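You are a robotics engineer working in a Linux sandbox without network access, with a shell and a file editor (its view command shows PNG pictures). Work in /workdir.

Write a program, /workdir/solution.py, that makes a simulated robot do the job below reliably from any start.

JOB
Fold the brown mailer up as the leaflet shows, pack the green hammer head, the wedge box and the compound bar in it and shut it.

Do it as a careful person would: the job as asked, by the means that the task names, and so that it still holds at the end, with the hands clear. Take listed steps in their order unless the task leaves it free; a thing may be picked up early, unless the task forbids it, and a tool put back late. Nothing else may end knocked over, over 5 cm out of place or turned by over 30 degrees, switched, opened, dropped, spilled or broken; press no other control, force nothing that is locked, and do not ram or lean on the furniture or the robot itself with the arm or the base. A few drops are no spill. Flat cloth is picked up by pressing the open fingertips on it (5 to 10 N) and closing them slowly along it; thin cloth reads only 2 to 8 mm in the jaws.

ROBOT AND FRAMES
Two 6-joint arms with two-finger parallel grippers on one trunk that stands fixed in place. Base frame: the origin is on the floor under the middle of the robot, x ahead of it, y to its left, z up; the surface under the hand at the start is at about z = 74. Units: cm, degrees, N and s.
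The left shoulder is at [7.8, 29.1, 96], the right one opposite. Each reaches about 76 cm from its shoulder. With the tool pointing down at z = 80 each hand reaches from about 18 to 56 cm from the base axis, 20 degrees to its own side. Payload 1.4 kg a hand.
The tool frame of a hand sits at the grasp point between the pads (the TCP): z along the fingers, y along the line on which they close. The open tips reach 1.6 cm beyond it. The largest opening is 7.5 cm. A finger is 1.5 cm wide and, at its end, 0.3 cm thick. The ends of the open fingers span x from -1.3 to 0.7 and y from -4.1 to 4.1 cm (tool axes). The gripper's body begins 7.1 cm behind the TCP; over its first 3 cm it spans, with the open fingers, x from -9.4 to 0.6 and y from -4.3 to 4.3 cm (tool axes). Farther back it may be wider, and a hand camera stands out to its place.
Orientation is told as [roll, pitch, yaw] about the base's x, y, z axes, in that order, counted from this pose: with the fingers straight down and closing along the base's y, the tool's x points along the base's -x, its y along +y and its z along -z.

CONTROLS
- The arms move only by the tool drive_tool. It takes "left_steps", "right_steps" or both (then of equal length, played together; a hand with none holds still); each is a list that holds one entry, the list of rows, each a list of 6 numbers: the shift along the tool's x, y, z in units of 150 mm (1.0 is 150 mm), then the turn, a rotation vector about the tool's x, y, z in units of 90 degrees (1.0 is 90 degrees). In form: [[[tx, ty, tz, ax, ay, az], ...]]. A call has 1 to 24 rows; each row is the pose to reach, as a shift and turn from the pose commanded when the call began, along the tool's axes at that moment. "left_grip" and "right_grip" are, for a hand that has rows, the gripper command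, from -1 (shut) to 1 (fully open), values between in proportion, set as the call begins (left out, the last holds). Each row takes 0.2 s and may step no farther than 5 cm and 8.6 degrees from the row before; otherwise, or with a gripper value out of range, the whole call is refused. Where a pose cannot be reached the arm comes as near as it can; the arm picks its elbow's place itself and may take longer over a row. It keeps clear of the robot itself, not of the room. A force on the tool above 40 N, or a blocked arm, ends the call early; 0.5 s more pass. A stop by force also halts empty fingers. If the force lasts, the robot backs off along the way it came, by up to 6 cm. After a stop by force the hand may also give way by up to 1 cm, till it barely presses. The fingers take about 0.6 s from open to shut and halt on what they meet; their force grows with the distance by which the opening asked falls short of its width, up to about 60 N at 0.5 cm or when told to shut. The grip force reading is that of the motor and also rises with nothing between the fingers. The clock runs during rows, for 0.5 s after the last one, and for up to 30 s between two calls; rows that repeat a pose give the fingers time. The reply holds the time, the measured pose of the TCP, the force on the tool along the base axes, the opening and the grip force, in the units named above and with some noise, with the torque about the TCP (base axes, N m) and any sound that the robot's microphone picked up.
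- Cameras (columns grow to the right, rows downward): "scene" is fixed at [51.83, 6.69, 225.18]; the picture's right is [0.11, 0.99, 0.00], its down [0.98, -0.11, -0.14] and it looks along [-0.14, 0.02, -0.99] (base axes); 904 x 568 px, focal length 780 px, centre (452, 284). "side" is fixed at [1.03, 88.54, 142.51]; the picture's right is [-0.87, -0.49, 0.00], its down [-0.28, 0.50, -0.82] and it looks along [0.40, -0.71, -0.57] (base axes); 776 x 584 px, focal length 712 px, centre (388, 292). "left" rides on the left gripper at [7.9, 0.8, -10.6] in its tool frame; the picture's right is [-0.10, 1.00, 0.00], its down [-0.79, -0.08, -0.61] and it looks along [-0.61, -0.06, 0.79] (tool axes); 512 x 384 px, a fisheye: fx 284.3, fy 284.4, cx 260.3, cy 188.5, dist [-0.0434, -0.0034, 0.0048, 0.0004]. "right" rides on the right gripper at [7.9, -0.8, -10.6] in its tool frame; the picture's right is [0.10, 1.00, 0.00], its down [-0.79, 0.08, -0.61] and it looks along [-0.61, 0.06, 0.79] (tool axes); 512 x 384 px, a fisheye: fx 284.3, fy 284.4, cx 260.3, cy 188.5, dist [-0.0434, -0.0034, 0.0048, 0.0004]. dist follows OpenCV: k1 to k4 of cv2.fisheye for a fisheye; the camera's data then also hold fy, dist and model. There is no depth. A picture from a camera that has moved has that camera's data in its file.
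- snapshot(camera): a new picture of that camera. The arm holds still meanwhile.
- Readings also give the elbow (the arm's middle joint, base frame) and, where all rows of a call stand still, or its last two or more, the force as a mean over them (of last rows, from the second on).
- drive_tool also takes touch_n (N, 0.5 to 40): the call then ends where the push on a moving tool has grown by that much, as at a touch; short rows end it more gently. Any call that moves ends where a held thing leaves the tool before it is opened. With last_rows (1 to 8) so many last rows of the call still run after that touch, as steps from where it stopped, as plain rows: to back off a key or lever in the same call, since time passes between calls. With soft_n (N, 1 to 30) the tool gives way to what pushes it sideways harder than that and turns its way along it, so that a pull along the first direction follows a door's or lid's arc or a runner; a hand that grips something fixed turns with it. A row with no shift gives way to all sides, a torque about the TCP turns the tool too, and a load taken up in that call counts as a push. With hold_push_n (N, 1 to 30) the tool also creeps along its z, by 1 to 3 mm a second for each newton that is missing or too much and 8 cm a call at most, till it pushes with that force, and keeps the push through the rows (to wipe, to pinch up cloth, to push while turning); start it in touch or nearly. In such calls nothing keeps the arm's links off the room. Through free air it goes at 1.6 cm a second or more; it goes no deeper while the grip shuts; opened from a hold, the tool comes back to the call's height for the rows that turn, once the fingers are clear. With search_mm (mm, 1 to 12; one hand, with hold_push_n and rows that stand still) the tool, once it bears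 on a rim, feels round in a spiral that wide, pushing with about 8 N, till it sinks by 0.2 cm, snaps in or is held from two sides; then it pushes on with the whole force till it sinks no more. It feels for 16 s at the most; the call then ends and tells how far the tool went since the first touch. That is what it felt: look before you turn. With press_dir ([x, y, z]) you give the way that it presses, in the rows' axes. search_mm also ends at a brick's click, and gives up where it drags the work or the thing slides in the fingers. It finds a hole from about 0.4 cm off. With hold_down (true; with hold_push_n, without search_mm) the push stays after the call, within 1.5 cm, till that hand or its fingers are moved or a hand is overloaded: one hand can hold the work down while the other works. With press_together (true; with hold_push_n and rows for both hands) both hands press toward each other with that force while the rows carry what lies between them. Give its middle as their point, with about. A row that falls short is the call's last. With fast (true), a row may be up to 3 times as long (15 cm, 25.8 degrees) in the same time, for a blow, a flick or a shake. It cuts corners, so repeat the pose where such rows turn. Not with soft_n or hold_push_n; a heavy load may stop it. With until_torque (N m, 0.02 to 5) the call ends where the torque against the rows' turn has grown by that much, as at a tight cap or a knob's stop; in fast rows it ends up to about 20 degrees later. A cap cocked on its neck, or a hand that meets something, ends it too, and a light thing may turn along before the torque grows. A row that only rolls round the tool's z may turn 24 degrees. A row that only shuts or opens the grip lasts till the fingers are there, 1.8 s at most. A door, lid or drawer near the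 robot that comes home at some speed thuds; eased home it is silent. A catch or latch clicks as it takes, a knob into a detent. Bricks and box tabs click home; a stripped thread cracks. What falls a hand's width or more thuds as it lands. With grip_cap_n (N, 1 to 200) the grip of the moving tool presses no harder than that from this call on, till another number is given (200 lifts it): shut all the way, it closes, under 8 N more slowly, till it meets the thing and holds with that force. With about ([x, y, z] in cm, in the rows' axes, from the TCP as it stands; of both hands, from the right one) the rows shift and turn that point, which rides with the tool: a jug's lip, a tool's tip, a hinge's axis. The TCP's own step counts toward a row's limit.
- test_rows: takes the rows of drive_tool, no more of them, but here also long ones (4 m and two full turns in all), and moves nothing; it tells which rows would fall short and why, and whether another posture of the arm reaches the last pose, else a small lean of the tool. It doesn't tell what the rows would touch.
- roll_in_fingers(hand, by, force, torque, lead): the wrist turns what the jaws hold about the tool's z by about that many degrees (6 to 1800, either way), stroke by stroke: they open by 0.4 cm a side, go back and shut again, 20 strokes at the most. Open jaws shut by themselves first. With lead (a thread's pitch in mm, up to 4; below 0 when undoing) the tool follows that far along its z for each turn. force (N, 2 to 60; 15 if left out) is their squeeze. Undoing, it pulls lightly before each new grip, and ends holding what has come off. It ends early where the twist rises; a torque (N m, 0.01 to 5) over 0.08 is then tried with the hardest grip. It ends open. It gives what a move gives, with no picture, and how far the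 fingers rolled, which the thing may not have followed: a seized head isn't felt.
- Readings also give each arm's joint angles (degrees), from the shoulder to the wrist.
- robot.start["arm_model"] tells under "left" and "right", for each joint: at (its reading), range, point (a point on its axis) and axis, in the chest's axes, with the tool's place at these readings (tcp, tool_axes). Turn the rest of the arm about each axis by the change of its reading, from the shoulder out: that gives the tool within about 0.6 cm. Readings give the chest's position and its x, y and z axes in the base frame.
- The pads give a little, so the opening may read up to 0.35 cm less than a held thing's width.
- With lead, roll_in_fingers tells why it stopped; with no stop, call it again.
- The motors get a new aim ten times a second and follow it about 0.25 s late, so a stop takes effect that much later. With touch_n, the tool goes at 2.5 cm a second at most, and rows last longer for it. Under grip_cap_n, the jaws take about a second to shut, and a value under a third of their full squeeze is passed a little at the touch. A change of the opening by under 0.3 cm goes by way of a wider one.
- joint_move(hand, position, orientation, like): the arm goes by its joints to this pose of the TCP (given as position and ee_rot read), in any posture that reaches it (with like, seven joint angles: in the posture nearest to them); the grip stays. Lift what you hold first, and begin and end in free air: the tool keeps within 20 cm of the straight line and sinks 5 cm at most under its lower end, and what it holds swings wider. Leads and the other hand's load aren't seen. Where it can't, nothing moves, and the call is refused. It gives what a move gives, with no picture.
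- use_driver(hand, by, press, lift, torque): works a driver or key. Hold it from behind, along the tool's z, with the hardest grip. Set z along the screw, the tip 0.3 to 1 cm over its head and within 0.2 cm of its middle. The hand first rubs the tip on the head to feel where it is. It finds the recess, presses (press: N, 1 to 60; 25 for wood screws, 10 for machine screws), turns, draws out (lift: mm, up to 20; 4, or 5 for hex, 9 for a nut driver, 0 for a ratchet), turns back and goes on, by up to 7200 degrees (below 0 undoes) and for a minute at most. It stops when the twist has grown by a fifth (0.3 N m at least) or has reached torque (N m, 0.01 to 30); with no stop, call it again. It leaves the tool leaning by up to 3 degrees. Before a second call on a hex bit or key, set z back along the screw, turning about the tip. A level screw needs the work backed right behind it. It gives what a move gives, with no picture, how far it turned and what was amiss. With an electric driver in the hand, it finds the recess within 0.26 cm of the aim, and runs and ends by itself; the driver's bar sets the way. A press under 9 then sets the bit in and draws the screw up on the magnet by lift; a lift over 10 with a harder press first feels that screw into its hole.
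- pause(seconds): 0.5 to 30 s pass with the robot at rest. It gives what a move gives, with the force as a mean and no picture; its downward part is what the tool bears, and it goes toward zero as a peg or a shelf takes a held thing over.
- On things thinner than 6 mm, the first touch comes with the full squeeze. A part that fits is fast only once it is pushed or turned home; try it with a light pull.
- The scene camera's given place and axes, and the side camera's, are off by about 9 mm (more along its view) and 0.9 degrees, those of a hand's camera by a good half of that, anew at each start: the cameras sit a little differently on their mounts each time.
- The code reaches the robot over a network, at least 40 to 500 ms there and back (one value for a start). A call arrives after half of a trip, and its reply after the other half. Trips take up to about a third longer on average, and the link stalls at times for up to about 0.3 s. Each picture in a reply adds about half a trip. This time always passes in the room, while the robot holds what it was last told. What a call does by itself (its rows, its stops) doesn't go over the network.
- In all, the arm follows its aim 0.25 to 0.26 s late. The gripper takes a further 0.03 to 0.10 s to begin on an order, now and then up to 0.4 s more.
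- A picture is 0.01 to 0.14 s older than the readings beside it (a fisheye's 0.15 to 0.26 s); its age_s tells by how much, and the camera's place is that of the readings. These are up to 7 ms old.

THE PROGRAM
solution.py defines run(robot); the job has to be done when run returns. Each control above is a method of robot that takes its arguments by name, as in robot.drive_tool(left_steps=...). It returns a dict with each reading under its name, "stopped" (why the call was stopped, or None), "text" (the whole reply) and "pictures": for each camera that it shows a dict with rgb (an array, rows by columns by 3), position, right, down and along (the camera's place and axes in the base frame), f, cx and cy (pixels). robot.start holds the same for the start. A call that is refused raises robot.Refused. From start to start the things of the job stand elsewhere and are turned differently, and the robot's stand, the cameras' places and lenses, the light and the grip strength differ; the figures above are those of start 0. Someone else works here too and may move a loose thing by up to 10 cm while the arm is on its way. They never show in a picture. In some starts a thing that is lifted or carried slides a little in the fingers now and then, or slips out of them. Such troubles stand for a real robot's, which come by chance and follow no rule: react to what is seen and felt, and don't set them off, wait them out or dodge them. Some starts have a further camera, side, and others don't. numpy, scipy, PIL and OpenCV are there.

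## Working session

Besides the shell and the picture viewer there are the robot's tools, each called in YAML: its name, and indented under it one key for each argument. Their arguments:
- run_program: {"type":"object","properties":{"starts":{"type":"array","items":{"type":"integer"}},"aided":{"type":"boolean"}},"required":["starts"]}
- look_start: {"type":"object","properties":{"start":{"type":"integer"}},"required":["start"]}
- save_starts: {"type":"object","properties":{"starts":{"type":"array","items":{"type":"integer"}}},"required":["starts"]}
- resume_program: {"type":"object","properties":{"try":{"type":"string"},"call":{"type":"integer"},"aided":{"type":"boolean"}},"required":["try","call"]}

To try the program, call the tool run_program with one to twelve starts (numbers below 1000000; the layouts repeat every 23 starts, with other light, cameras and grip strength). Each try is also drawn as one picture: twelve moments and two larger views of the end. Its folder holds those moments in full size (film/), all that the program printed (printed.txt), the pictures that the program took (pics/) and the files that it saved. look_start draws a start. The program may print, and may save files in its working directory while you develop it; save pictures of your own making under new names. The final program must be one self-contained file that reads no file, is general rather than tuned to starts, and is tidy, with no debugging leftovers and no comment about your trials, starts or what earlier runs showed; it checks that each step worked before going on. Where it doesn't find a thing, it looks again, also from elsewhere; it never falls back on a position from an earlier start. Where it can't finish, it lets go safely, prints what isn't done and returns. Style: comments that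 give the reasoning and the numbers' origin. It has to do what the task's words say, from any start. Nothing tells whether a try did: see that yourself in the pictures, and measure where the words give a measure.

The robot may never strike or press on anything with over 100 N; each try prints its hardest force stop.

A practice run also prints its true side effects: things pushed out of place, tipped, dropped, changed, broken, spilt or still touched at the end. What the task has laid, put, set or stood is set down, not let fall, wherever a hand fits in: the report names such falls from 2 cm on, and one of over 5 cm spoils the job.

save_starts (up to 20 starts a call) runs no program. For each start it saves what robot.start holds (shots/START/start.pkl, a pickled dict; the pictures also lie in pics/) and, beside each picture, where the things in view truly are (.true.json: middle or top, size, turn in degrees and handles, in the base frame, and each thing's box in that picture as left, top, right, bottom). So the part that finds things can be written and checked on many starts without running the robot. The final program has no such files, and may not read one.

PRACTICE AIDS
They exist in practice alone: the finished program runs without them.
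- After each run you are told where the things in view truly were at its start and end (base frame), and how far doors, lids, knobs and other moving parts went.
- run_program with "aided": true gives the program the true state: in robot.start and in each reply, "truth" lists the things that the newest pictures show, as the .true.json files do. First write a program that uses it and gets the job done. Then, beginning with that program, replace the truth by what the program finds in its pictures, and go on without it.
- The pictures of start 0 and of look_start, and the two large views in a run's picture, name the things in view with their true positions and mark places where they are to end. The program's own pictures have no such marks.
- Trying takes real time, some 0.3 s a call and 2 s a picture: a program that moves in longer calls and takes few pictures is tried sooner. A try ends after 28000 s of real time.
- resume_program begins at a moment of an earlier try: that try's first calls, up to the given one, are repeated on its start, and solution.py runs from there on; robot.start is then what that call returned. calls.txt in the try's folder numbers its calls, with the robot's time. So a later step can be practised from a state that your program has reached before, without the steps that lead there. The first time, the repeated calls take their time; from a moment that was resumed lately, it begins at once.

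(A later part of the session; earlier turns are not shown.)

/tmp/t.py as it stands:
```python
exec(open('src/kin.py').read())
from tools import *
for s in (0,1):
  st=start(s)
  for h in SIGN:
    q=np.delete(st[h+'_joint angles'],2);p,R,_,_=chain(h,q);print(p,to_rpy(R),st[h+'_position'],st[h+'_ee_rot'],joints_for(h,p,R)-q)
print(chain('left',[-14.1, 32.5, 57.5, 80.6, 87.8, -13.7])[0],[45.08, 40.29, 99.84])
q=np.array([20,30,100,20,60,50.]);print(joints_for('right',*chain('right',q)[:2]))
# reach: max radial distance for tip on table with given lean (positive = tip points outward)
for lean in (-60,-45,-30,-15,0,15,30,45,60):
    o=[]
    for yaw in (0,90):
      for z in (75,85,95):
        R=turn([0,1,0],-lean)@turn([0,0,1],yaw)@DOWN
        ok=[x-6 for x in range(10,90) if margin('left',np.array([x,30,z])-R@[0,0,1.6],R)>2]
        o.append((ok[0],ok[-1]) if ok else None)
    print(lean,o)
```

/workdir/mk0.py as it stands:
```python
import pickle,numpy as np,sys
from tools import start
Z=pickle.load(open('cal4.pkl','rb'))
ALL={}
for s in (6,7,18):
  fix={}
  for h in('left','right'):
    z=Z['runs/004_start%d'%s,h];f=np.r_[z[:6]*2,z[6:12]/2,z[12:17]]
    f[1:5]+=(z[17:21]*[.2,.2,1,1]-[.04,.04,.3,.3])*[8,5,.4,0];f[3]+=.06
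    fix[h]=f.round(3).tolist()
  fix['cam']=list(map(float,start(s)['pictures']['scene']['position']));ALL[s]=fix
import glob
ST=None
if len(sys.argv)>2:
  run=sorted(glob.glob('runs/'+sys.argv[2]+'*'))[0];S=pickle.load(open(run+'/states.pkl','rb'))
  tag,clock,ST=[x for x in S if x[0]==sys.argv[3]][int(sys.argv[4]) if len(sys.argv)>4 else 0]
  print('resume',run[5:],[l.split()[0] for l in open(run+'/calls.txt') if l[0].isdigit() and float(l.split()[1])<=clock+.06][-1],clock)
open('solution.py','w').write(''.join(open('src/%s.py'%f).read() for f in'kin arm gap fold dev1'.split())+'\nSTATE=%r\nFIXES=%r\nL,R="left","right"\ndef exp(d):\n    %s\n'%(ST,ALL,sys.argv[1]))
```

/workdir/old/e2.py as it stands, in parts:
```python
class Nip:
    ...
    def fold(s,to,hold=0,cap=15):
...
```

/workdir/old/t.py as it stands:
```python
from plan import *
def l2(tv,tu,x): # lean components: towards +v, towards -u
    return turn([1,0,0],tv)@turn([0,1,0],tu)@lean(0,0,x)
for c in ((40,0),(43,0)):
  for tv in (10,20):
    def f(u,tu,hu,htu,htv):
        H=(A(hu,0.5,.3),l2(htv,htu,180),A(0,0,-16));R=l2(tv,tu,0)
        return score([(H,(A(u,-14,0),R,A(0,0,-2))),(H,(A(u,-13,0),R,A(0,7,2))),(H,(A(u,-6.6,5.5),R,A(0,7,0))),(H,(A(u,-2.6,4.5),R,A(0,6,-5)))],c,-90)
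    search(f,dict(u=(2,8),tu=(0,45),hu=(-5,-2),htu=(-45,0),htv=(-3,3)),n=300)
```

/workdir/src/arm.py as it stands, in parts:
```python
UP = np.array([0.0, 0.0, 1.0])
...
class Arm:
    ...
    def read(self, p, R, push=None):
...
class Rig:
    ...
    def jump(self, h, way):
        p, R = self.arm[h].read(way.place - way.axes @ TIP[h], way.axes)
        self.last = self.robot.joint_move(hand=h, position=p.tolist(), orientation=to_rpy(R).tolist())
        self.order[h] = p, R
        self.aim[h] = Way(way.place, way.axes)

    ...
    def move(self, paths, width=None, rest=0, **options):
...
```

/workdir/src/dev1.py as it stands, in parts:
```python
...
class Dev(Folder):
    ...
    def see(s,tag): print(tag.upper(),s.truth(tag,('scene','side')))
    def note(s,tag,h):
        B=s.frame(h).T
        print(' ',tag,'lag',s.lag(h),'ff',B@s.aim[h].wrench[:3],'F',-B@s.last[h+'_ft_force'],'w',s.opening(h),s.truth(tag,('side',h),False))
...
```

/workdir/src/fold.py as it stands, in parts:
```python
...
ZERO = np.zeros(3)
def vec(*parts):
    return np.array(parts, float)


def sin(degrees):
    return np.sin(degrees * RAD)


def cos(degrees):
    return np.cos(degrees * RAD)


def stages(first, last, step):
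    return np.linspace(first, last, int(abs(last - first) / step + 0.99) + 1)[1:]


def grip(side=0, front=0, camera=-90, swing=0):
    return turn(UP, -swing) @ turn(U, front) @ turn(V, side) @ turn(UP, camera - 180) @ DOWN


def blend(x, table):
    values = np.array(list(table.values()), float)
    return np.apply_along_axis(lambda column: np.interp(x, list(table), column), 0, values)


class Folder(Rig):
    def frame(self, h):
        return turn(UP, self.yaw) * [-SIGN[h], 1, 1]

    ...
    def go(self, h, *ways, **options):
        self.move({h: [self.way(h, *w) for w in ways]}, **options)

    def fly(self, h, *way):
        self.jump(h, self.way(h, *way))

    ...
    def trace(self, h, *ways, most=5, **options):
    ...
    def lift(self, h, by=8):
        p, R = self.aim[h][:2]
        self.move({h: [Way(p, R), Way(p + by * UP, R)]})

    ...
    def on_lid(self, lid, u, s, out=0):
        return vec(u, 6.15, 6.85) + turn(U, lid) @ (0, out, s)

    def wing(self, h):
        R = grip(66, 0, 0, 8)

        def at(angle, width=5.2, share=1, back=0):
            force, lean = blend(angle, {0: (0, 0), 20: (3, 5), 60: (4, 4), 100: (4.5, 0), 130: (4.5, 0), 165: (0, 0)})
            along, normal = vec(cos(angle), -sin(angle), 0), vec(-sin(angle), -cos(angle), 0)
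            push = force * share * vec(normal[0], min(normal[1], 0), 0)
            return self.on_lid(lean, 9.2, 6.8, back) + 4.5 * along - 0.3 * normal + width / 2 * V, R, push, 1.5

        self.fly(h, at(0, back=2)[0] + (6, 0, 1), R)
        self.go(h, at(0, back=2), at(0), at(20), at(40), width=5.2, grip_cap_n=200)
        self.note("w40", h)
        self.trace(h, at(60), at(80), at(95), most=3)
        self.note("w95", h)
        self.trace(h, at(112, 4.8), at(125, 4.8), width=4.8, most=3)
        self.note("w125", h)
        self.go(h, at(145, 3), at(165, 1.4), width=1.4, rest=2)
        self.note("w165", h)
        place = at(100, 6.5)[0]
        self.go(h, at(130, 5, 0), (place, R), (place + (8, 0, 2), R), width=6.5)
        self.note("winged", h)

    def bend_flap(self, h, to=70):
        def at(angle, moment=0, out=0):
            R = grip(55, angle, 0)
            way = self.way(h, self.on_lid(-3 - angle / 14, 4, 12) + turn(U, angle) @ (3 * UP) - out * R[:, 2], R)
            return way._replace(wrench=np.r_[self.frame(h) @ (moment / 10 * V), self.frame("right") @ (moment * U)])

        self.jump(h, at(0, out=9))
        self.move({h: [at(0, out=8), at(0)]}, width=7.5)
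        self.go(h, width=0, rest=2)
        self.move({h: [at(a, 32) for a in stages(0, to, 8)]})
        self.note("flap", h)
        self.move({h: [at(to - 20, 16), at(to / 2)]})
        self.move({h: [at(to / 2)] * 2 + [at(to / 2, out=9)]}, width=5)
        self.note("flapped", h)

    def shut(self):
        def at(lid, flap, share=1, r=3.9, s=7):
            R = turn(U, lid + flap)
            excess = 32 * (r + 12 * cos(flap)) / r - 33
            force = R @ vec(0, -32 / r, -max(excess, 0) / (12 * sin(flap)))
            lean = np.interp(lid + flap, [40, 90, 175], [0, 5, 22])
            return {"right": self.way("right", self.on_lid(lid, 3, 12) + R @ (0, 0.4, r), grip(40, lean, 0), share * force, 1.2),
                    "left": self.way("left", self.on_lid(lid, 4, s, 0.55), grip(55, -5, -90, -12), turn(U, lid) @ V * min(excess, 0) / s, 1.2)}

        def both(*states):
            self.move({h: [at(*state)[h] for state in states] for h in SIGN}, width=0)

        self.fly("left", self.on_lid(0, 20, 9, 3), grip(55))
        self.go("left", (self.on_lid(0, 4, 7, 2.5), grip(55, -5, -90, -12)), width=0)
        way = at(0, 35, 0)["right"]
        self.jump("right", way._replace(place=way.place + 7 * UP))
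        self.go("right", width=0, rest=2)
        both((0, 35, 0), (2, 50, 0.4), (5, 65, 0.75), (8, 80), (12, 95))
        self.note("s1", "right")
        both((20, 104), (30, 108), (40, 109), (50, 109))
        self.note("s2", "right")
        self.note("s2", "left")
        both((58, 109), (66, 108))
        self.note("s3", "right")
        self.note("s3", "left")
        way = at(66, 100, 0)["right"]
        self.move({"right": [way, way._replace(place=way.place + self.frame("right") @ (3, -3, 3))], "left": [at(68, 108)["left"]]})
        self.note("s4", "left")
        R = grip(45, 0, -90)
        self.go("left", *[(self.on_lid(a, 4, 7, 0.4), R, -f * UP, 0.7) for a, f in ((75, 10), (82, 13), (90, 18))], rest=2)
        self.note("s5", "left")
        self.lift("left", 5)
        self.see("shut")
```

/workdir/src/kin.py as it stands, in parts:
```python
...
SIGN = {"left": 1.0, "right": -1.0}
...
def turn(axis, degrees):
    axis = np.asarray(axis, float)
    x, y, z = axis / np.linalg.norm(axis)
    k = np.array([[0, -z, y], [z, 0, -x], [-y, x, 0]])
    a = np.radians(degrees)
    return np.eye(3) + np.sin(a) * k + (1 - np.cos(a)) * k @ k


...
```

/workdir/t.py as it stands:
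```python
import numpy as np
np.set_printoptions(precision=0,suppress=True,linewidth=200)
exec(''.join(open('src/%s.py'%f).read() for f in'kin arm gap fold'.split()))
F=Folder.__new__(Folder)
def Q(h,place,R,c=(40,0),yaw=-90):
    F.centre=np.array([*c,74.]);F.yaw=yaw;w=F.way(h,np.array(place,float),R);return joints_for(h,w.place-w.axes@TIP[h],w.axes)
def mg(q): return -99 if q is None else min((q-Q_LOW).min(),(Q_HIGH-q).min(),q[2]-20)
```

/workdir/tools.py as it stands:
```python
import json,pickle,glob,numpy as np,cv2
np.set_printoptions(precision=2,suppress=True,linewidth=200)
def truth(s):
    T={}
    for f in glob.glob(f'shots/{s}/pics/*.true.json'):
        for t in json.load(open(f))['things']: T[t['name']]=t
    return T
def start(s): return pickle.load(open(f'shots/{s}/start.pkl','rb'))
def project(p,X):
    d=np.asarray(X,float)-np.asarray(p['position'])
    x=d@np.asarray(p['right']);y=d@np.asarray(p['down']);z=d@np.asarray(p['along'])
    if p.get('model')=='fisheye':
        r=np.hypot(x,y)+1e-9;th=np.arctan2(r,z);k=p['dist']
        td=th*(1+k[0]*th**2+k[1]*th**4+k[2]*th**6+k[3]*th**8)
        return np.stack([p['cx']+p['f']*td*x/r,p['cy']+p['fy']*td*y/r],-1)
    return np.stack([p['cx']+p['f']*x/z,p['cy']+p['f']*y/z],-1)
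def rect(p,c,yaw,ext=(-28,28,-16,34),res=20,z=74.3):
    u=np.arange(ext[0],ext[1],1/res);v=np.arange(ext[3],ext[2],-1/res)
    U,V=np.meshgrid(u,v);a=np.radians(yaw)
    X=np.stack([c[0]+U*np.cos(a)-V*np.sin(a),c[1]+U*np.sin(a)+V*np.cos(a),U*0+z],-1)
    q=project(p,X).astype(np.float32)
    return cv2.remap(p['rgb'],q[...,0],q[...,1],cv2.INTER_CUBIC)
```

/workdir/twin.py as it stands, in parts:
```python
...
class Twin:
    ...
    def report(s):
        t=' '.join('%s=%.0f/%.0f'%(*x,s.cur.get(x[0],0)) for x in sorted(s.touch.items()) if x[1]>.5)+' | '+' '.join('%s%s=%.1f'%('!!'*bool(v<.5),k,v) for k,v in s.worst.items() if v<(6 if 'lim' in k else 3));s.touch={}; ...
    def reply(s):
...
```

View /workdir/v/a.png

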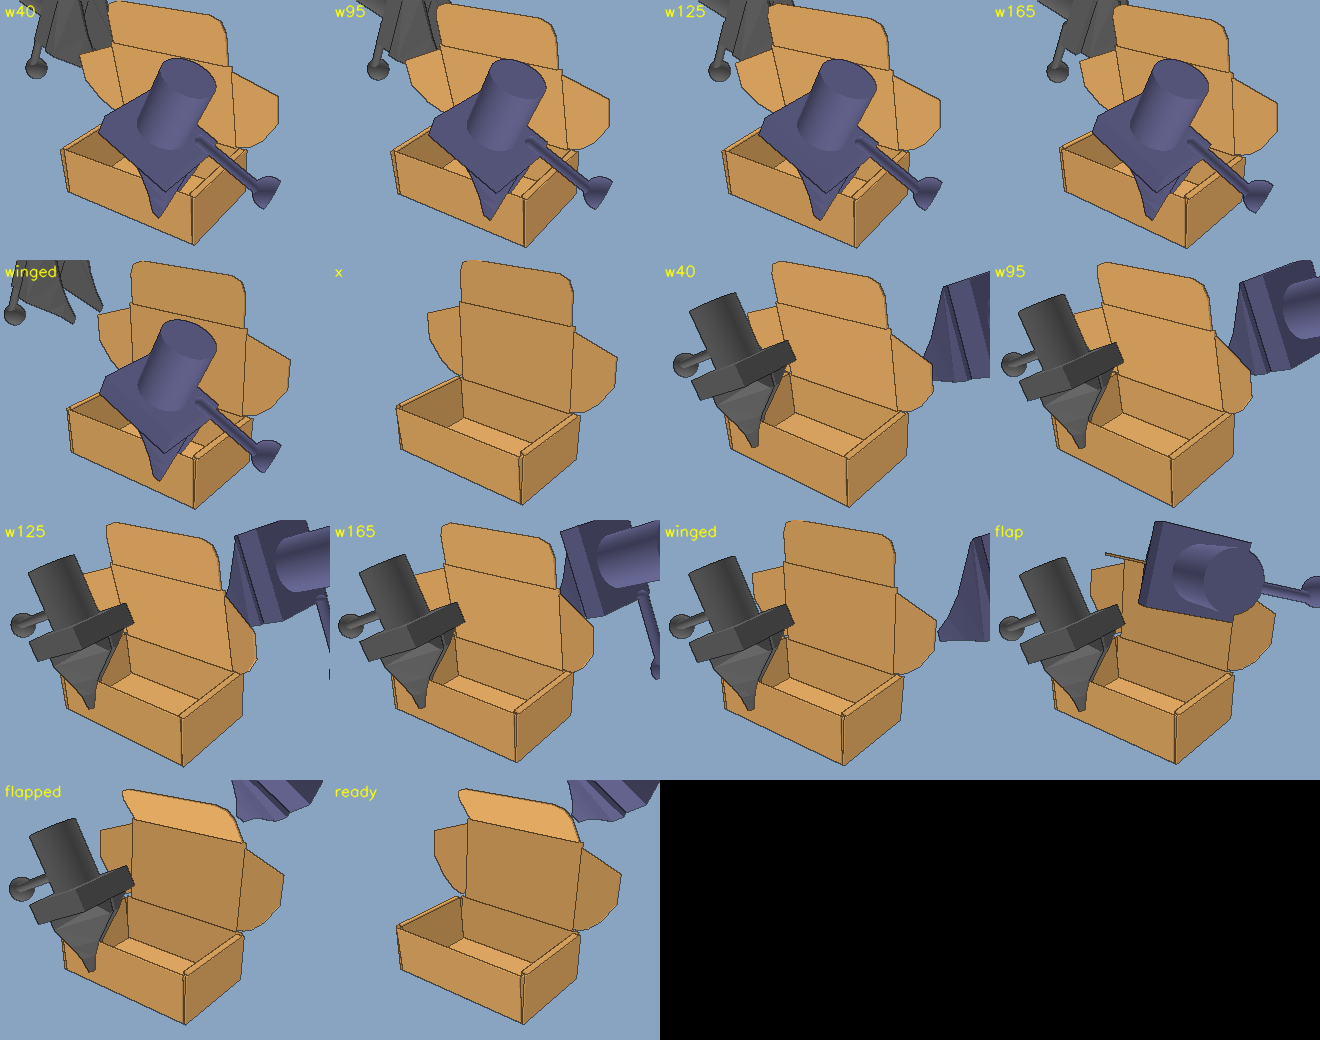

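```bash
cd /workdir; python3 - <<'E'
s=open('src/fold.py').read()
a=s.index("    def wing");b=s.index("    def bend_flap")
s=s[:a]+'''    def swing_wing(self, h, to=105):
        def at(angle, moment=0, out=0):
            R = grip(np.interp(angle, [20, 100], [55, 32]), 0, 0, angle)
            way = self.way(h, self.on_lid(-2, 9.2, 7.6) + turn(UP, -angle) @ (3.4 * U) - out * R[:, 2], R)
            return way._replace(wrench=np.r_[ZERO, SIGN[h] * moment * UP])

        self.jump(h, at(0, out=7))
        self.move({h: [at(0, out=6), at(0)]}, width=7.5, grip_cap_n=200)
        self.go(h, width=0, rest=2)
        self.move({h: [at(a, 22) for a in stages(0, to, 8)]})
        self.note("swung", h)
        self.move({h: [at(to - 20, 12), at(58)]})
        self.move({h: [at(58)] * 2 + [at(58, out=7)]}, width=5)
        self.note("let", h)

    def squeeze_wing(self, h):
        R = grip(66, 0, 0, 8)

        def at(angle, width=5.2, share=1):
            force, lean = blend(angle, {50: (0, 0), 75: (2, 3), 100: (4.5, 1), 130: (4.5, 0), 165: (0, 0)})
            along, normal = vec(cos(angle), -sin(angle), 0), vec(-sin(angle), -cos(angle), 0)
            push = force * share * vec(normal[0], min(normal[1], 0), 0)
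            return self.on_lid(lean, 9.2, 6.3) + 4.4 * along - 0.3 * normal + width / 2 * V, R, push, 1.5

        self.fly(h, at(50)[0] + (6, 0, 1), R)
        self.go(h, at(50), at(70), width=5.2, grip_cap_n=200)
        self.trace(h, at(85), at(100), most=3)
        self.note("w100", h)
        self.trace(h, at(113, 4.8), at(125, 4.8), width=4.8, most=3)
        self.note("w125", h)
        self.go(h, at(145, 3), at(165, 1.4), width=1.4, rest=2)
        self.note("w165", h)
        place = at(100, 6.5)[0]
        self.go(h, at(130, 5, 0), (place, R), (place + (8, 0, 2), R), width=6.5)
        self.note("winged", h)

    def wing(self, h):
        self.swing_wing(h)
        self.squeeze_wing(h)

'''+s[b:]
s=s.replace("R = grip(np.interp(angle, [20, 100], [55, 32]), 0, 0, angle)","R = grip(42, 0, 0, angle)")
open('src/fold.py','w').write(s)
s=open('twin.py').read()
s=s.replace("for x in sorted(s.touch.items()) if x[1]>.5)","for x in sorted(s.touch.items()) if x[1]>.5 and (x[0][1]==' ' or 'lw' in x[0] or 'tf' in x[0]))")
open('twin.py','w').write(s)
E
python3 mk0.py "d.jump(L,d.aim[L]);d.jump(R,d.pinch(87));d.move({R:[d.pinch(87,5,14,0)]});d.wing(L);d.park(L);d.leave_front(R);d.park(R);d.see('x');d.take_front(L,86);d.move({L:[d.pinch(87,5,14,0,h=L)]});d.wing(R);d.bend_flap(R);d.leave_front(L);d.park(L);d.see('ready')"; python3 dry.py load=sides save=ready view=-40,-15,55  | cut -c1-200
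```

```text
  swung lag [-0.   0.  -0.1] ff [0. 0. 0.] F [-0.9  1.  -0.3] w 0.24 t174 (41.1 -0 -89 0) bw=88 fw=86 l=2 lbe=89 lfe=89 liw=87 llw=104 low=89 lwt=88 rbe=89 rfe=89 riw=96 row=89 rwt=79
        L f0:llw=91/80 R f0:fw=89/33 lfe:lwt=4/0 | 
  let lag [ 0.1 -0.1 -0.2] ff [0. 0. 0.] F [ 1.3 -0.4 -0.6] w 5.0 t178 (41.3 -0.2 -90 0) l=-0 llw=57
        L f0:llw=88/0 R f0:fw=84/61 | 
  w100 lag [ 0.1 -0.1 -0.1] ff [-3.8 -0.5  0.4] F [-4.2 -1.5  0.1] w 5.2 t183 (41.3 -0.2 -90 1) llw=101
        L f0:llw=3/3 R f0:fw=87/61 | 
  w125 lag [-0.2 -0.1  0. ] ff [-4.  -0.4 -0.2] F [-5.1  0.8 -0.2] w 4.8 t184 (41.4 -0.3 -91 0) l=2 llw=119
        L f0:lid=1/0 L f0:llw=4/3 R f0:fw=69/60 | 
  w165 lag [-1.8 -1.3  0. ] ff [0. 0. 0.] F [-6.1  0.9 -1.2] w 1.47 t186 (41.7 -0.7 -92 0) bw=90 llw=158
        L f0:lid=13/9 L f0:llw=9/8 R f0:fw=82/30 | 
  winged lag [-0.1  0.   0. ] ff [0. 0. 0.] F [1.3 2.  0.1] w 6.5 t187 (41.6 -0.6 -92 0) l=-0 llw=96
        L f0:lid=3/0 L f0:llw=6/0 R f0:fw=76/60 | 
X t194 (41 -0.3 -90 0) fw=85
        R f0:fw=77/0 lfe:lwt=4/3 | 
  swung lag [-0.2 -0.1 -0.2] ff [0. 0. 0.] F [-1.3  1.1 -0.3] w 0.22 t207 (41.2 -0.4 -91 0) fw=86 rlw=105
        L f0:fw=81/81 R f0:rlw=90/33 lfe:lwt=3/0 | 
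  let lag [ 0.1 -0.1 -0.2] ff [0. 0. 0.] F [ 1.3 -0.4 -0.6] w 5.0 t211 (41.3 -0.3 -90 0) rlw=58
        L f0:fw=70/60 R f0:rlw=89/0 | 
  w100 lag [-0.  -0.3 -0.3] ff [-4.2 -0.3 -0. ] F [-4.8 -1.4 -0.5] w 5.19 t216 (41.5 -0.2 -89 2) fw=89 l=2 rlw=104
        L f0:fw=75/66 R f0:rlw=4/4 | 
  w125 lag [-0.   0.1 -0.1] ff [-4.  -0.3 -0.4] F [-4.5  1.1 -0.5] w 4.8 t217 (41.6 -0 -89 1) rlw=122
        L f0:fw=82/70 R f0:lid=1/0 R f0:rlw=4/3 | 
  w165 lag [-1.7 -1.3  0.1] ff [0. 0. 0.] F [-5.5  0.5 -1. ] w 1.46 t218 (41.7 0.1 -88 1) fw=87 rlw=161
        L f0:fw=87/83 R f0:lid=13/8 R f0:rlw=9/7 | 
  winged lag [-0.1  0.   0. ] ff [0. 0. 0.] F [1.4 2.  0.1] w 6.5 t220 (41.4 -0.1 -90 0) rlw=98
        L f0:fw=81/68 R f0:lid=3/0 R f0:rlw=6/0 | 
  flap lag [ 0.2 -0.  -0. ] ff [0.  3.2 0. ] F [1.8 1.2 0.1] w 0.23 t227 (41.3 -0.2 -90 1) bw=85 l=3 tf=70
        L f0:fw=83/64 R f0:tf=302/70 lbe:lwt=3/0 | 
  flapped lag [ 0.  -0.1  0. ] ff [0. 0. 0.] F [ 0.9 -0.4  0.1] w 5.0 t230 (41.3 -0.2 -91 0) l=0 tf=34
        L f0:fw=80/62 R f0:tf=87/0 | 
READY t235 (40.8 -0.1 -90 0) fw=85
        L f0:fw=80/0 lfe:lwt=1/0 | 
real 25 s
```

View /workdir/v/a.png

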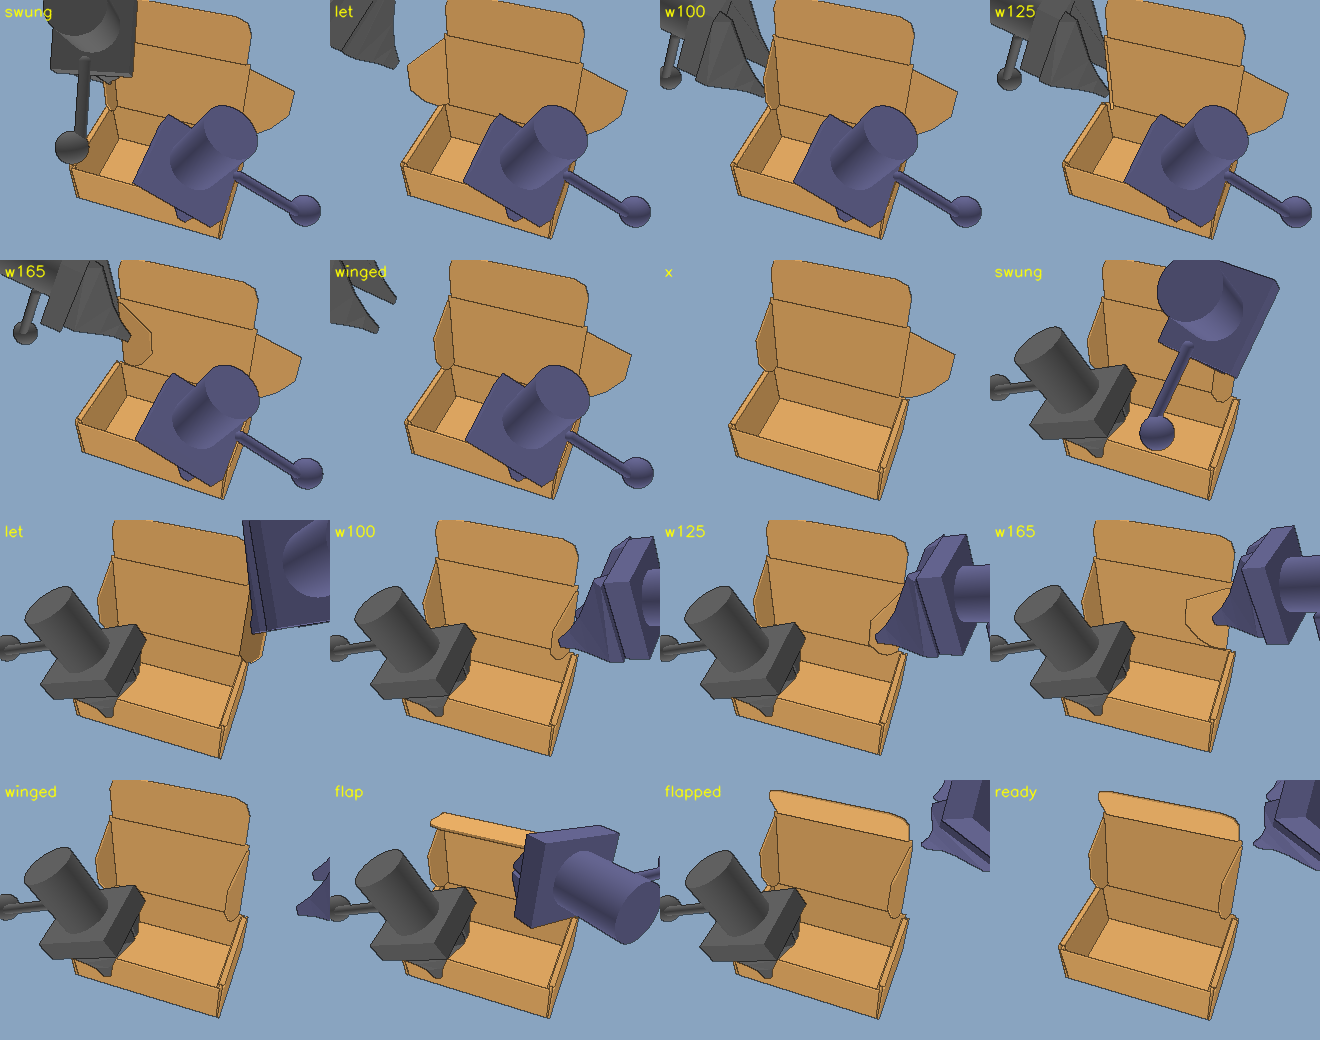

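```bash
cd /workdir; python3 - <<'E'
s=open('src/fold.py').read()
s=s.replace("self.go(h, at(145, 3), at(165, 1.4), width=1.4, rest=2)","self.go(h, (self.on_lid(0, 6.6, 6.3, -0.6), R, -2 * U, 1), width=1.3, rest=2)")
open('src/fold.py','w').write(s)
E
python3 mk0.py "d.jump(L,d.aim[L]);d.jump(R,d.aim[R]);d.shut()"; python3 dry.py load=ready view=-12,-60,14/-50,10,35  | cut -c1-200
```

```text
FAIL ValueError('out of reach left [49.7  5.1 88.7]') [('shut', 663), ('go', 285), ('move', 189), ('between', 179), ('read', 124)]
FAIL t240 (40.8 -0.1 -90 0) bw=86 fw=85 lbe=89 lfe=89 liw=87 llw=95 low=89 lwt=89 rbe=89 rfe=89 riw=96 rlw=98 row=89 rwt=80 tf=34
         | 
real 1 s
```

View /workdir/v/a.png

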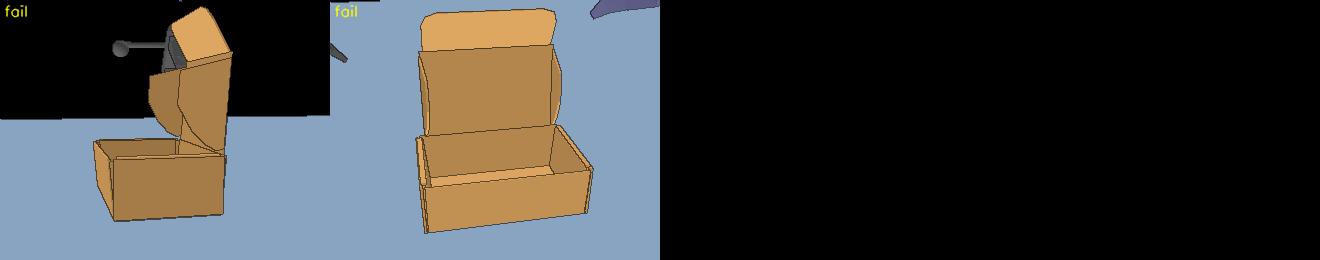

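```bash
cd /workdir; sed -i 's/grip(55, -5, -90, -12)/grip(58)/g; s/self.on_lid(lid, 4, s, 0.55)/self.on_lid(lid, 5, s, 0.55)/; s/self.on_lid(0, 4, 7, 2.5)/self.on_lid(0, 5, 7, 2.5)/; s/self.on_lid(a, 4, 7, 0.4)/self.on_lid(a, 5, 7, 0.4)/' src/fold.py
python3 mk0.py "d.jump(L,d.aim[L]);d.jump(R,d.aim[R]);d.shut()"; python3 dry.py load=ready view=-12,-60,14/-50,10,35  | cut -c1-200
```

```text
  s1 lag [-0.1  0.6  1.2] ff [ 0.   2.4 -7.8] F [ 1.8 -0.3 -5.2] w -0.09 t248 (40.5 -0.1 -86 0) bw=90 fw=85 l=8 lbe=90 lfe=89 liw=87 llw=95 low=89 lwt=88 rbe=90 rfe=89 riw=96 rlw=98 row=89 rwt=80 tf=1
        L f0:lid=2/1 L f2:lid=3/0 R f0:tf=7/5 | 
  s2 lag [-1.5 -2.2 -0.2] ff [ 0.   7.7 -2.9] F [-2.   2.5 -1.9] w -0.09 t250 (42.1 0.2 -67 0) bw=91 l=42 tf=103
        L f0:lid=7/6 R f0:tf=9/3 bw:lwt=2/1 rlw:tf=4/0 | 
  s2 lag [-0.3 -0.3 -0.2] ff [ 0.  -3.  -3.6] F [-1.7 -5.2 -4.3] w -0.09 t250 (42.1 0.2 -67 0) 
         | 
  s3 lag [-1.6 -3.1 -0.9] ff [ 0.   8.2 -0.9] F [-3.1  1.8 -1. ] w -0.09 t251 (42.8 0.8 -62 0) l=55 tf=97
        L f0:lid=7/6 R f0:tf=4/3 bw:lwt=2/1 | 
  s3 lag [-0.3 -0.7 -0.6] ff [ 0.  -1.8 -4.1] F [-2.3 -4.3 -5.8] w -0.09 t251 (42.8 0.8 -62 0) 
         | 
  s4 lag [-0.3 -0.1  0.3] ff [ 0.  -1.7 -4.2] F [-0.9 -3.  -3.8] w -0.09 t253 (42.7 1.2 -60 0) l=66 tf=65
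        L f0:lid=6/5 R f0:tf=3/0 bw:lwt=2/2 | 
  s5 lag [-0.2 -0.2 -0.2] ff [  0.   0. -18.] F [ -1.   -1.  -19.3] w -0.1 t255 (42.5 1.5 -60 0) l=86 tf=34
        L f0:lid=19/18 bw:lwt=2/2 fw:tf=7/7 | 
SHUT t257 (41.5 0.8 -57 0) l=46 tf=42
        L f0:lid=18/0 bw:lwt=2/1 fw:tf=7/0 | 
real 8 s
```

View /workdir/v/a.png

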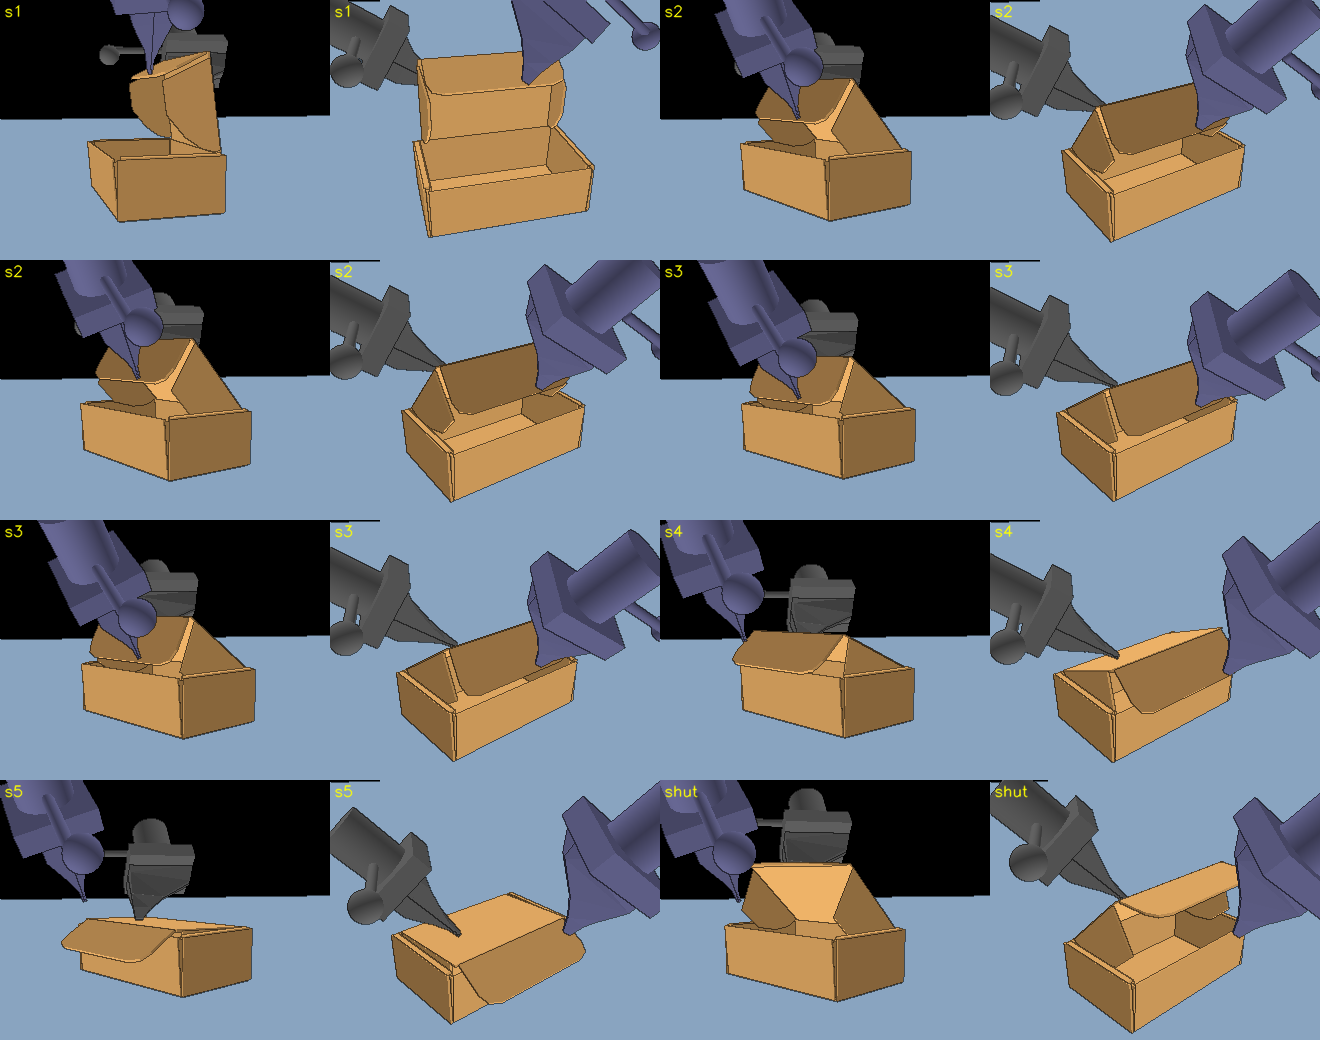

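```bash
cd /workdir; python3 - <<'E'
s=open('src/fold.py').read()
a=s.index("    def shut")
s=s[:a]+'''    def shut(self):
        def at(lid, flap, share=1, r=3.9, s=6.5):
            R = turn(U, lid + flap)
            excess = 28 * (r + 12 * cos(flap)) / r - 33
            force = R @ vec(0, -28 / r, -max(excess, 0) / (12 * sin(flap)))
            lean = np.interp(lid + flap, [40, 90, 175], [0, 5, 20])
            u, gap = blend(lid, {0: (6, 2), 12: (4, 1.2), 30: (0, 0.5)})
            return {"right": self.way("right", self.on_lid(lid, 0, 12) + R @ (0, 0.4, r), grip(42, lean, 0), share * force, 1.2),
                    "left": self.way("left", self.on_lid(lid, u, s, gap), grip(56), (lid > 25) * turn(U, lid) @ V * min(excess, 0) / s, 1.2)}

        def both(*states):
            self.move({h: [at(*state)[h] for state in states] for h in SIGN}, width=0)

        self.fly("left", self.on_lid(0, 20, 9, 3), grip(55))
        self.go("left", (self.on_lid(0, 6, 7, 2.5), grip(56)), width=0)
        way = at(0, 35, 0)["right"]
        self.jump("right", way._replace(place=way.place + 7 * UP))
        self.go("right", width=0, rest=2)
        both((0, 35, 0), (2, 50, 0.4), (5, 65, 0.75), (8, 80), (12, 92))
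        self.note("s1", "right")
        both((20, 100), (30, 104), (40, 107), (50, 108))
        self.note("s2", "right")
        self.note("s2", "left")
        both((58, 108), (66, 107))
        self.note("s3", "right")
        self.note("s3", "left")
        way = at(66, 100, 0)["right"]
        self.move({"right": [way, way._replace(place=way.place + self.frame("right") @ (3, -3, 3))], "left": [at(68, 108)["left"]]})
        self.note("s4", "left")
        R = grip(45, 0, -90)
        self.go("left", *[(self.on_lid(a, 0, 6.5, 0.4), R, -f * UP, 0.7) for a, f in ((75, 10), (82, 13), (90, 18))], rest=2)
        self.note("s5", "left")
        self.lift("left", 5)
        self.see("shut")
'''
open('src/fold.py','w').write(s)
E
python3 mk0.py "d.jump(L,d.aim[L]);d.jump(R,d.aim[R]);d.see('');d.shown.update(d.ang);d.shut()"; python3 dry.py load=ready view=-12,-60,14/-50,10,35  | cut -c1-200
```

```text
 t238 (40.8 -0.1 -90 0) bw=86 fw=85 lbe=89 lfe=89 liw=87 llw=95 low=89 lwt=89 rbe=89 rfe=89 riw=96 rlw=98 row=89 rwt=80 tf=34
         | 
  s1 lag [-1.4 -0.2  1.5] ff [ 0.   1.7 -7. ] F [-0.2 -1.1 -4.9] w -0.09 t247 (39.7 -0.8 -84 0) tf=46
        L f2:lid=4/1 R f1:tf=5/0 R f2:tf=4/0 R plate:tf=5/4 | 
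  s2 lag [-1.7 -5.1 -3.3] ff [ 0.   6.7 -2.7] F [-6.9  5.  -9.4] w -0.09 t250 (38.9 -1.4 -79 0) bw=89 l=2 tf=63
        L f0:lid=8/7 L f2:lid=3/1 L f3:lid=2/1 R plate:tf=14/12 | hand=1.3
  s2 lag [-1.3 -3.3 -1.1] ff [ 0.  -3.1 -3.7] F [ -4.3 -10.5  -5.9] w -0.09 t250 (38.9 -1.4 -79 0) 
         | 
  s3 lag [-1.4 -4.2 -2.2] ff [ 0.   7.1 -0.9] F [-4.9  3.9 -3.9] w -0.09 t251 (39.1 -1.4 -79 0) bw=91 l=5 tf=101
        L f0:lid=10/7 L f2:lid=3/0 L f3:lid=3/0 R plate:tf=14/5 bw:lwt=1/1 | hand=0.9
  s3 lag [-1.  -3.7 -1.4] ff [ 0.  -1.9 -4.2] F [-3.  -7.8 -6.8] w -0.08 t251 (39.1 -1.4 -79 0) 
         | 
  s4 lag [-0.7  1.4  2.3] ff [ 0.  -1.8 -4.5] F [-0.2 -1.   0.1] w -0.09 t253 (33.9 -2.8 -73 0) l=7 tf=53
        L f0:lid=17/0 R plate:tf=6/0 bw:lwt=6/1 | hand=1.1
  s5 lag [-4.2  2.7  7.1] ff [  0.   0. -18.] F [-0.4 -1.7 -2.2] w -0.09 t255 (33 -3.1 -70 0) 
        L f0:bw=5/0 L f0:table=2/2 bw:lwt=1/0 | 
SHUT t256 (33 -3.2 -70 0) 
        L f0:bw=1/0 L f0:table=2/0 | 
real 7 s
```

```bash
cd /workdir; python3 - <<'E'
s=open('src/fold.py').read()
s=s.replace('''        way = at(0, 35, 0)["right"]
''','''        lid, flap = self.lean(), self.ang["tf"]
        way = at(lid, flap, 0)["right"]
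''').replace("both((0, 35, 0), (2, 50, 0.4), (5, 65, 0.75), (8, 80), (12, 92))","both((lid, flap, 0), (lid + 4, flap + 14, 0.4), (lid / 2 + 7, 65, 0.75), (8, 80), (12, 92))")
s=s.replace("    def swing_wing",'''    def lean(self):
        return self.ang["l"] + 1.55 * (self.ang["bw"] - 90)

    def swing_wing''')
s+='''
    def shut2(self, h="right"):
        def at(lid, flap, width, tilt, force, r=4.2):
            R = turn(U, lid + flap)
            G = grip(20, tilt, 0)
            finger = self.on_lid(lid, 1, 12) + R @ (0, 0.2, r)
            return finger + width / 2 * turn(U, tilt) @ V, G, -force * UP, 1.2

        lid, flap = self.lean(), self.ang["tf"]
        first = at(lid, flap, 6, 5, 0)
        self.fly(h, first[0] + 6 * UP, first[1])
        self.go(h, first, at(lid + 4, flap + 14, 6, 5, 3), at(lid / 2 + 7, 65, 6, 5, 5), at(8, 80, 6, 5, 7), at(12, 92, 6, 5, 7), width=6, grip_cap_n=200)
        self.note("s1", h)
        self.trace(h, at(20, 100, 6, 5, 7), at(30, 105, 6, 5, 6), at(40, 108, 6, 5, 5), at(50, 108, 6, 10, 4))
        self.note("s2", h)
        self.trace(h, at(58, 108, 6, 18, 3), at(66, 108, 6, 24, 3))
        self.note("s3", h)
'''
open('src/fold.py','w').write(s)
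E
python3 mk0.py "d.jump(L,d.aim[L]);d.jump(R,d.aim[R]);d.see('');d.shown.update(d.ang);d.shut2()"; python3 dry.py load=ready view=-12,-60,14/-50,10,35  | cut -c1-200
python3 mk0.py "d.jump(L,d.aim[L]);d.jump(R,d.aim[R]);d.see('');d.shown.update(d.ang);d.shut()"; python3 dry.py load=ready view=-12,-60,14/-50,10,35  | cut -c1-200
```

```text
 t238 (40.8 -0.1 -90 0) bw=86 fw=85 lbe=89 lfe=89 liw=87 llw=95 low=89 lwt=89 rbe=89 rfe=89 riw=96 rlw=98 row=89 rwt=80 tf=34
         | 
FAIL ValueError('out of reach right [ 49.6  -1.7 104.3]') [('shut2', 698), ('fly', 288), ('jump', 172), ('read', 124)]
FAIL t238 (40.8 -0.1 -90 0) 
         | 
real 0 s
 t238 (40.8 -0.1 -90 0) bw=86 fw=85 lbe=89 lfe=89 liw=87 llw=95 low=89 lwt=89 rbe=89 rfe=89 riw=96 rlw=98 row=89 rwt=80 tf=34
         | 
  s1 lag [-0.2 -1.3 -1.7] ff [ 0.   1.7 -7. ] F [ -2.2  -0.6 -11.5] w -0.09 t248 (40.8 -0.1 -90 0) bw=91 l=14 tf=56
        R f0:tf=10/10 bw:lwt=2/1 | limr=3.0
  s2 lag [-0.6 -3.7 -1.8] ff [ 0.   6.7 -2.7] F [-0.5 -0.7 -2.6] w -0.09 t250 (38.9 -0.7 -90 0) l=44 tf=33
        L f0:lid=5/4 R f0:lid=5/0 R f0:tf=10/0 R f1:lid=3/0 R f1:tf=1/0 R f2:lid=3/1 R f2:tf=5/0 R plate:tf=2/0 bw:lwt=3/2 | hand=1.3
  s2 lag [-0.1  0.6  0.5] ff [ 0.  -3.1 -3.7] F [-0.5 -4.6 -3. ] w -0.09 t250 (38.9 -0.7 -90 0) 
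         | 
  s3 lag [-0.1 -4.6 -3.1] ff [ 0.   7.1 -0.9] F [-0.7 -0.9 -2.3] w -0.09 t251 (38.9 -0.7 -90 0) l=55
        L f0:lid=6/5 R f0:lid=3/1 R f2:lid=2/0 bw:lwt=2/2 | hand=0.9
  s3 lag [-0.1  0.2 -0.3] ff [ 0.  -1.9 -4.2] F [-1.4 -2.9 -5.3] w -0.09 t251 (38.9 -0.7 -90 0) 
         | 
  s4 lag [-0.4  1.1  1.4] ff [ 0.  -1.8 -4.5] F [-0.2 -0.7 -2.2] w -0.09 t253 (35.4 -1.3 -89 0) l=58
        L f0:lid=6/1 R f0:lid=5/2 bw:lwt=3/2 | hand=1.1
  s5 lag [-0.3  0.9  0. ] ff [  0.   0. -18.] F [ -1.4  -0.3 -19.3] w -0.1 t255 (35.4 -1.3 -89 0) l=86 tf=31
        L f0:lid=19/19 R f0:lid=2/0 bw:lwt=3/1 fw:tf=1/1 | 
SHUT t257 (35.4 -1.3 -89 0) l=67
        L f0:lid=19/0 R f0:lid=1/1 bw:lwt=1/1 fw:tf=1/0 | 
real 6 s
```

```bash
cd /workdir; python3 - <<'E'
exec(open('/workdir/t.py').read())
for c,yaw in(((40,0),-90),((40,7),-90),((40,0),-75),((38,6),-75)):
  for side in(55,70,80): print(c,yaw,side,[round(mg(Q('right',vec(6,6.5,18.85)+turn(U,a)@(3*UP),grip(side,a+4,0),c,yaw))) for a in(-5,20,40,60,70,80,90,100)],Q('right',vec(6,3.5,18.85),grip(side,94,0),c,yaw),Q('right',vec(6,7,21.85),grip(side,0,0),c,yaw))
print()
for c,yaw in(((40,0),-90),((40,7),-90)):
  for side in(30,45,60): print(c,yaw,side,[round(mg(Q('right',vec(6,6.5,18.85)+turn(U,a)@(3*UP),grip(side,a+4,180),c,yaw))) for a in(-5,20,40,60,70,80,90,100)],Q('right',vec(6,3.5,18.85),grip(side,94,180),c,yaw),Q('right',vec(6,7,21.85),grip(side,0,180),c,yaw))
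E
```

```text
(40, 0) -90 55 [36, 44, 42, 27, 21, 1, -17, -32] [  26.   38.  154. -105.   61.  -92.] [ 16.  29.  80.  50.  38. -64.]
(40, 0) -90 70 [21, 26, 30, 30, 18, 3, -11, -23] [ 17.  38. 149. -99.  37. -92.] [ 12.  27.  93.  32.  23. -59.]
(40, 0) -90 80 [12, 15, 18, 20, 16, 5, -6, -15] [ 13.  38. 144. -94.  23. -92.] [  9.  27. 103.   8.  14. -46.]
(40, 7) -90 55 [39, 51, 49, 35, 23, 6, -9, -22] [ 38.  39. 146. -97.  73. -93.] [ 24.  32.  76.  41.  42. -52.]
(40, 7) -90 70 [26, 34, 40, 31, 19, 6, -5, -15] [ 29.  39. 143. -93.  49. -93.] [ 21.  29.  93.  14.  28. -42.]
(40, 7) -90 80 [19, 24, 28, 25, 16, 7, -1, -8] [ 25.  39. 138. -89.  35. -93.] [ 19.  29. 104. -14.  21. -27.]
(40, 0) -75 55 [3, 32, 31, 30, 29, 10, -10, -27] [ 18.  40. 145. -98.  38. -90.] [ 17.  51.  43.  84.  35. -86.]
(40, 0) -75 70 [2, 17, 17, 16, 16, 16, -4, -21] [ 13.  41. 136. -92.  18. -89.] [ 13.  53.  47.  85.  20. -95.]
(40, 0) -75 80 [-12, 4, 4, 4, 4, 3, -2, -25] [ 10.  44. 128. -90.   5. -86.] [  11.   61.   40.   99.   11. -110.]
(38, 6) -75 55 [18, 39, 41, 36, 28, 9, -8, -23] [ 30.  40. 144. -96.  50. -91.] [ 25.  46.  51.  69.  36. -73.]
(38, 6) -75 70 [19, 21, 24, 25, 26, 12, -2, -15] [ 23.  41. 136. -90.  28. -91.] [ 21.  44.  64.  57.  21. -73.]
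(38, 6) -75 80 [9, 10, 12, 13, 13, 13, 3, -8] [ 20.  43. 130. -85.  15. -91.] [ 19.  43.  73.  43.  11. -68.]

(40, 0) -90 30 [10, 10, 13, 18, 21, 3, -18, -35] [  25.   38.  154. -106.   85.   88.] [ 15.  33.  75.  64.  61. 107.]
(40, 0) -90 45 [12, 13, 16, 20, 23, 5, -12, -26] [  16.   38.  148. -100.   61.   89.] [ 11.  31.  85.  53.  46. 106.]
(40, 0) -90 60 [11, 13, 16, 21, 24, 10, -4, -16] [ 11.  39. 139. -92.  41.  89.] [  8.  33.  94.  39.  31. 107.]
(40, 7) -90 30 [1, 1, 5, 13, 19, 9, -10, -26] [ 37.  39. 145. -98.  97.  88.] [ 24.  37.  67.  62.  63. 117.]
(40, 7) -90 45 [0, 3, 8, 16, 20, 9, -6, -19] [ 29.  39. 142. -94.  74.  88.] [ 20.  34.  82.  45.  48. 117.]
(40, 7) -90 60 [-5, 1, 8, 16, 20, 12, 0, -10] [ 22.  41. 134. -88.  52.  88.] [ 18.  33.  94.  24.  34. 123.]
```

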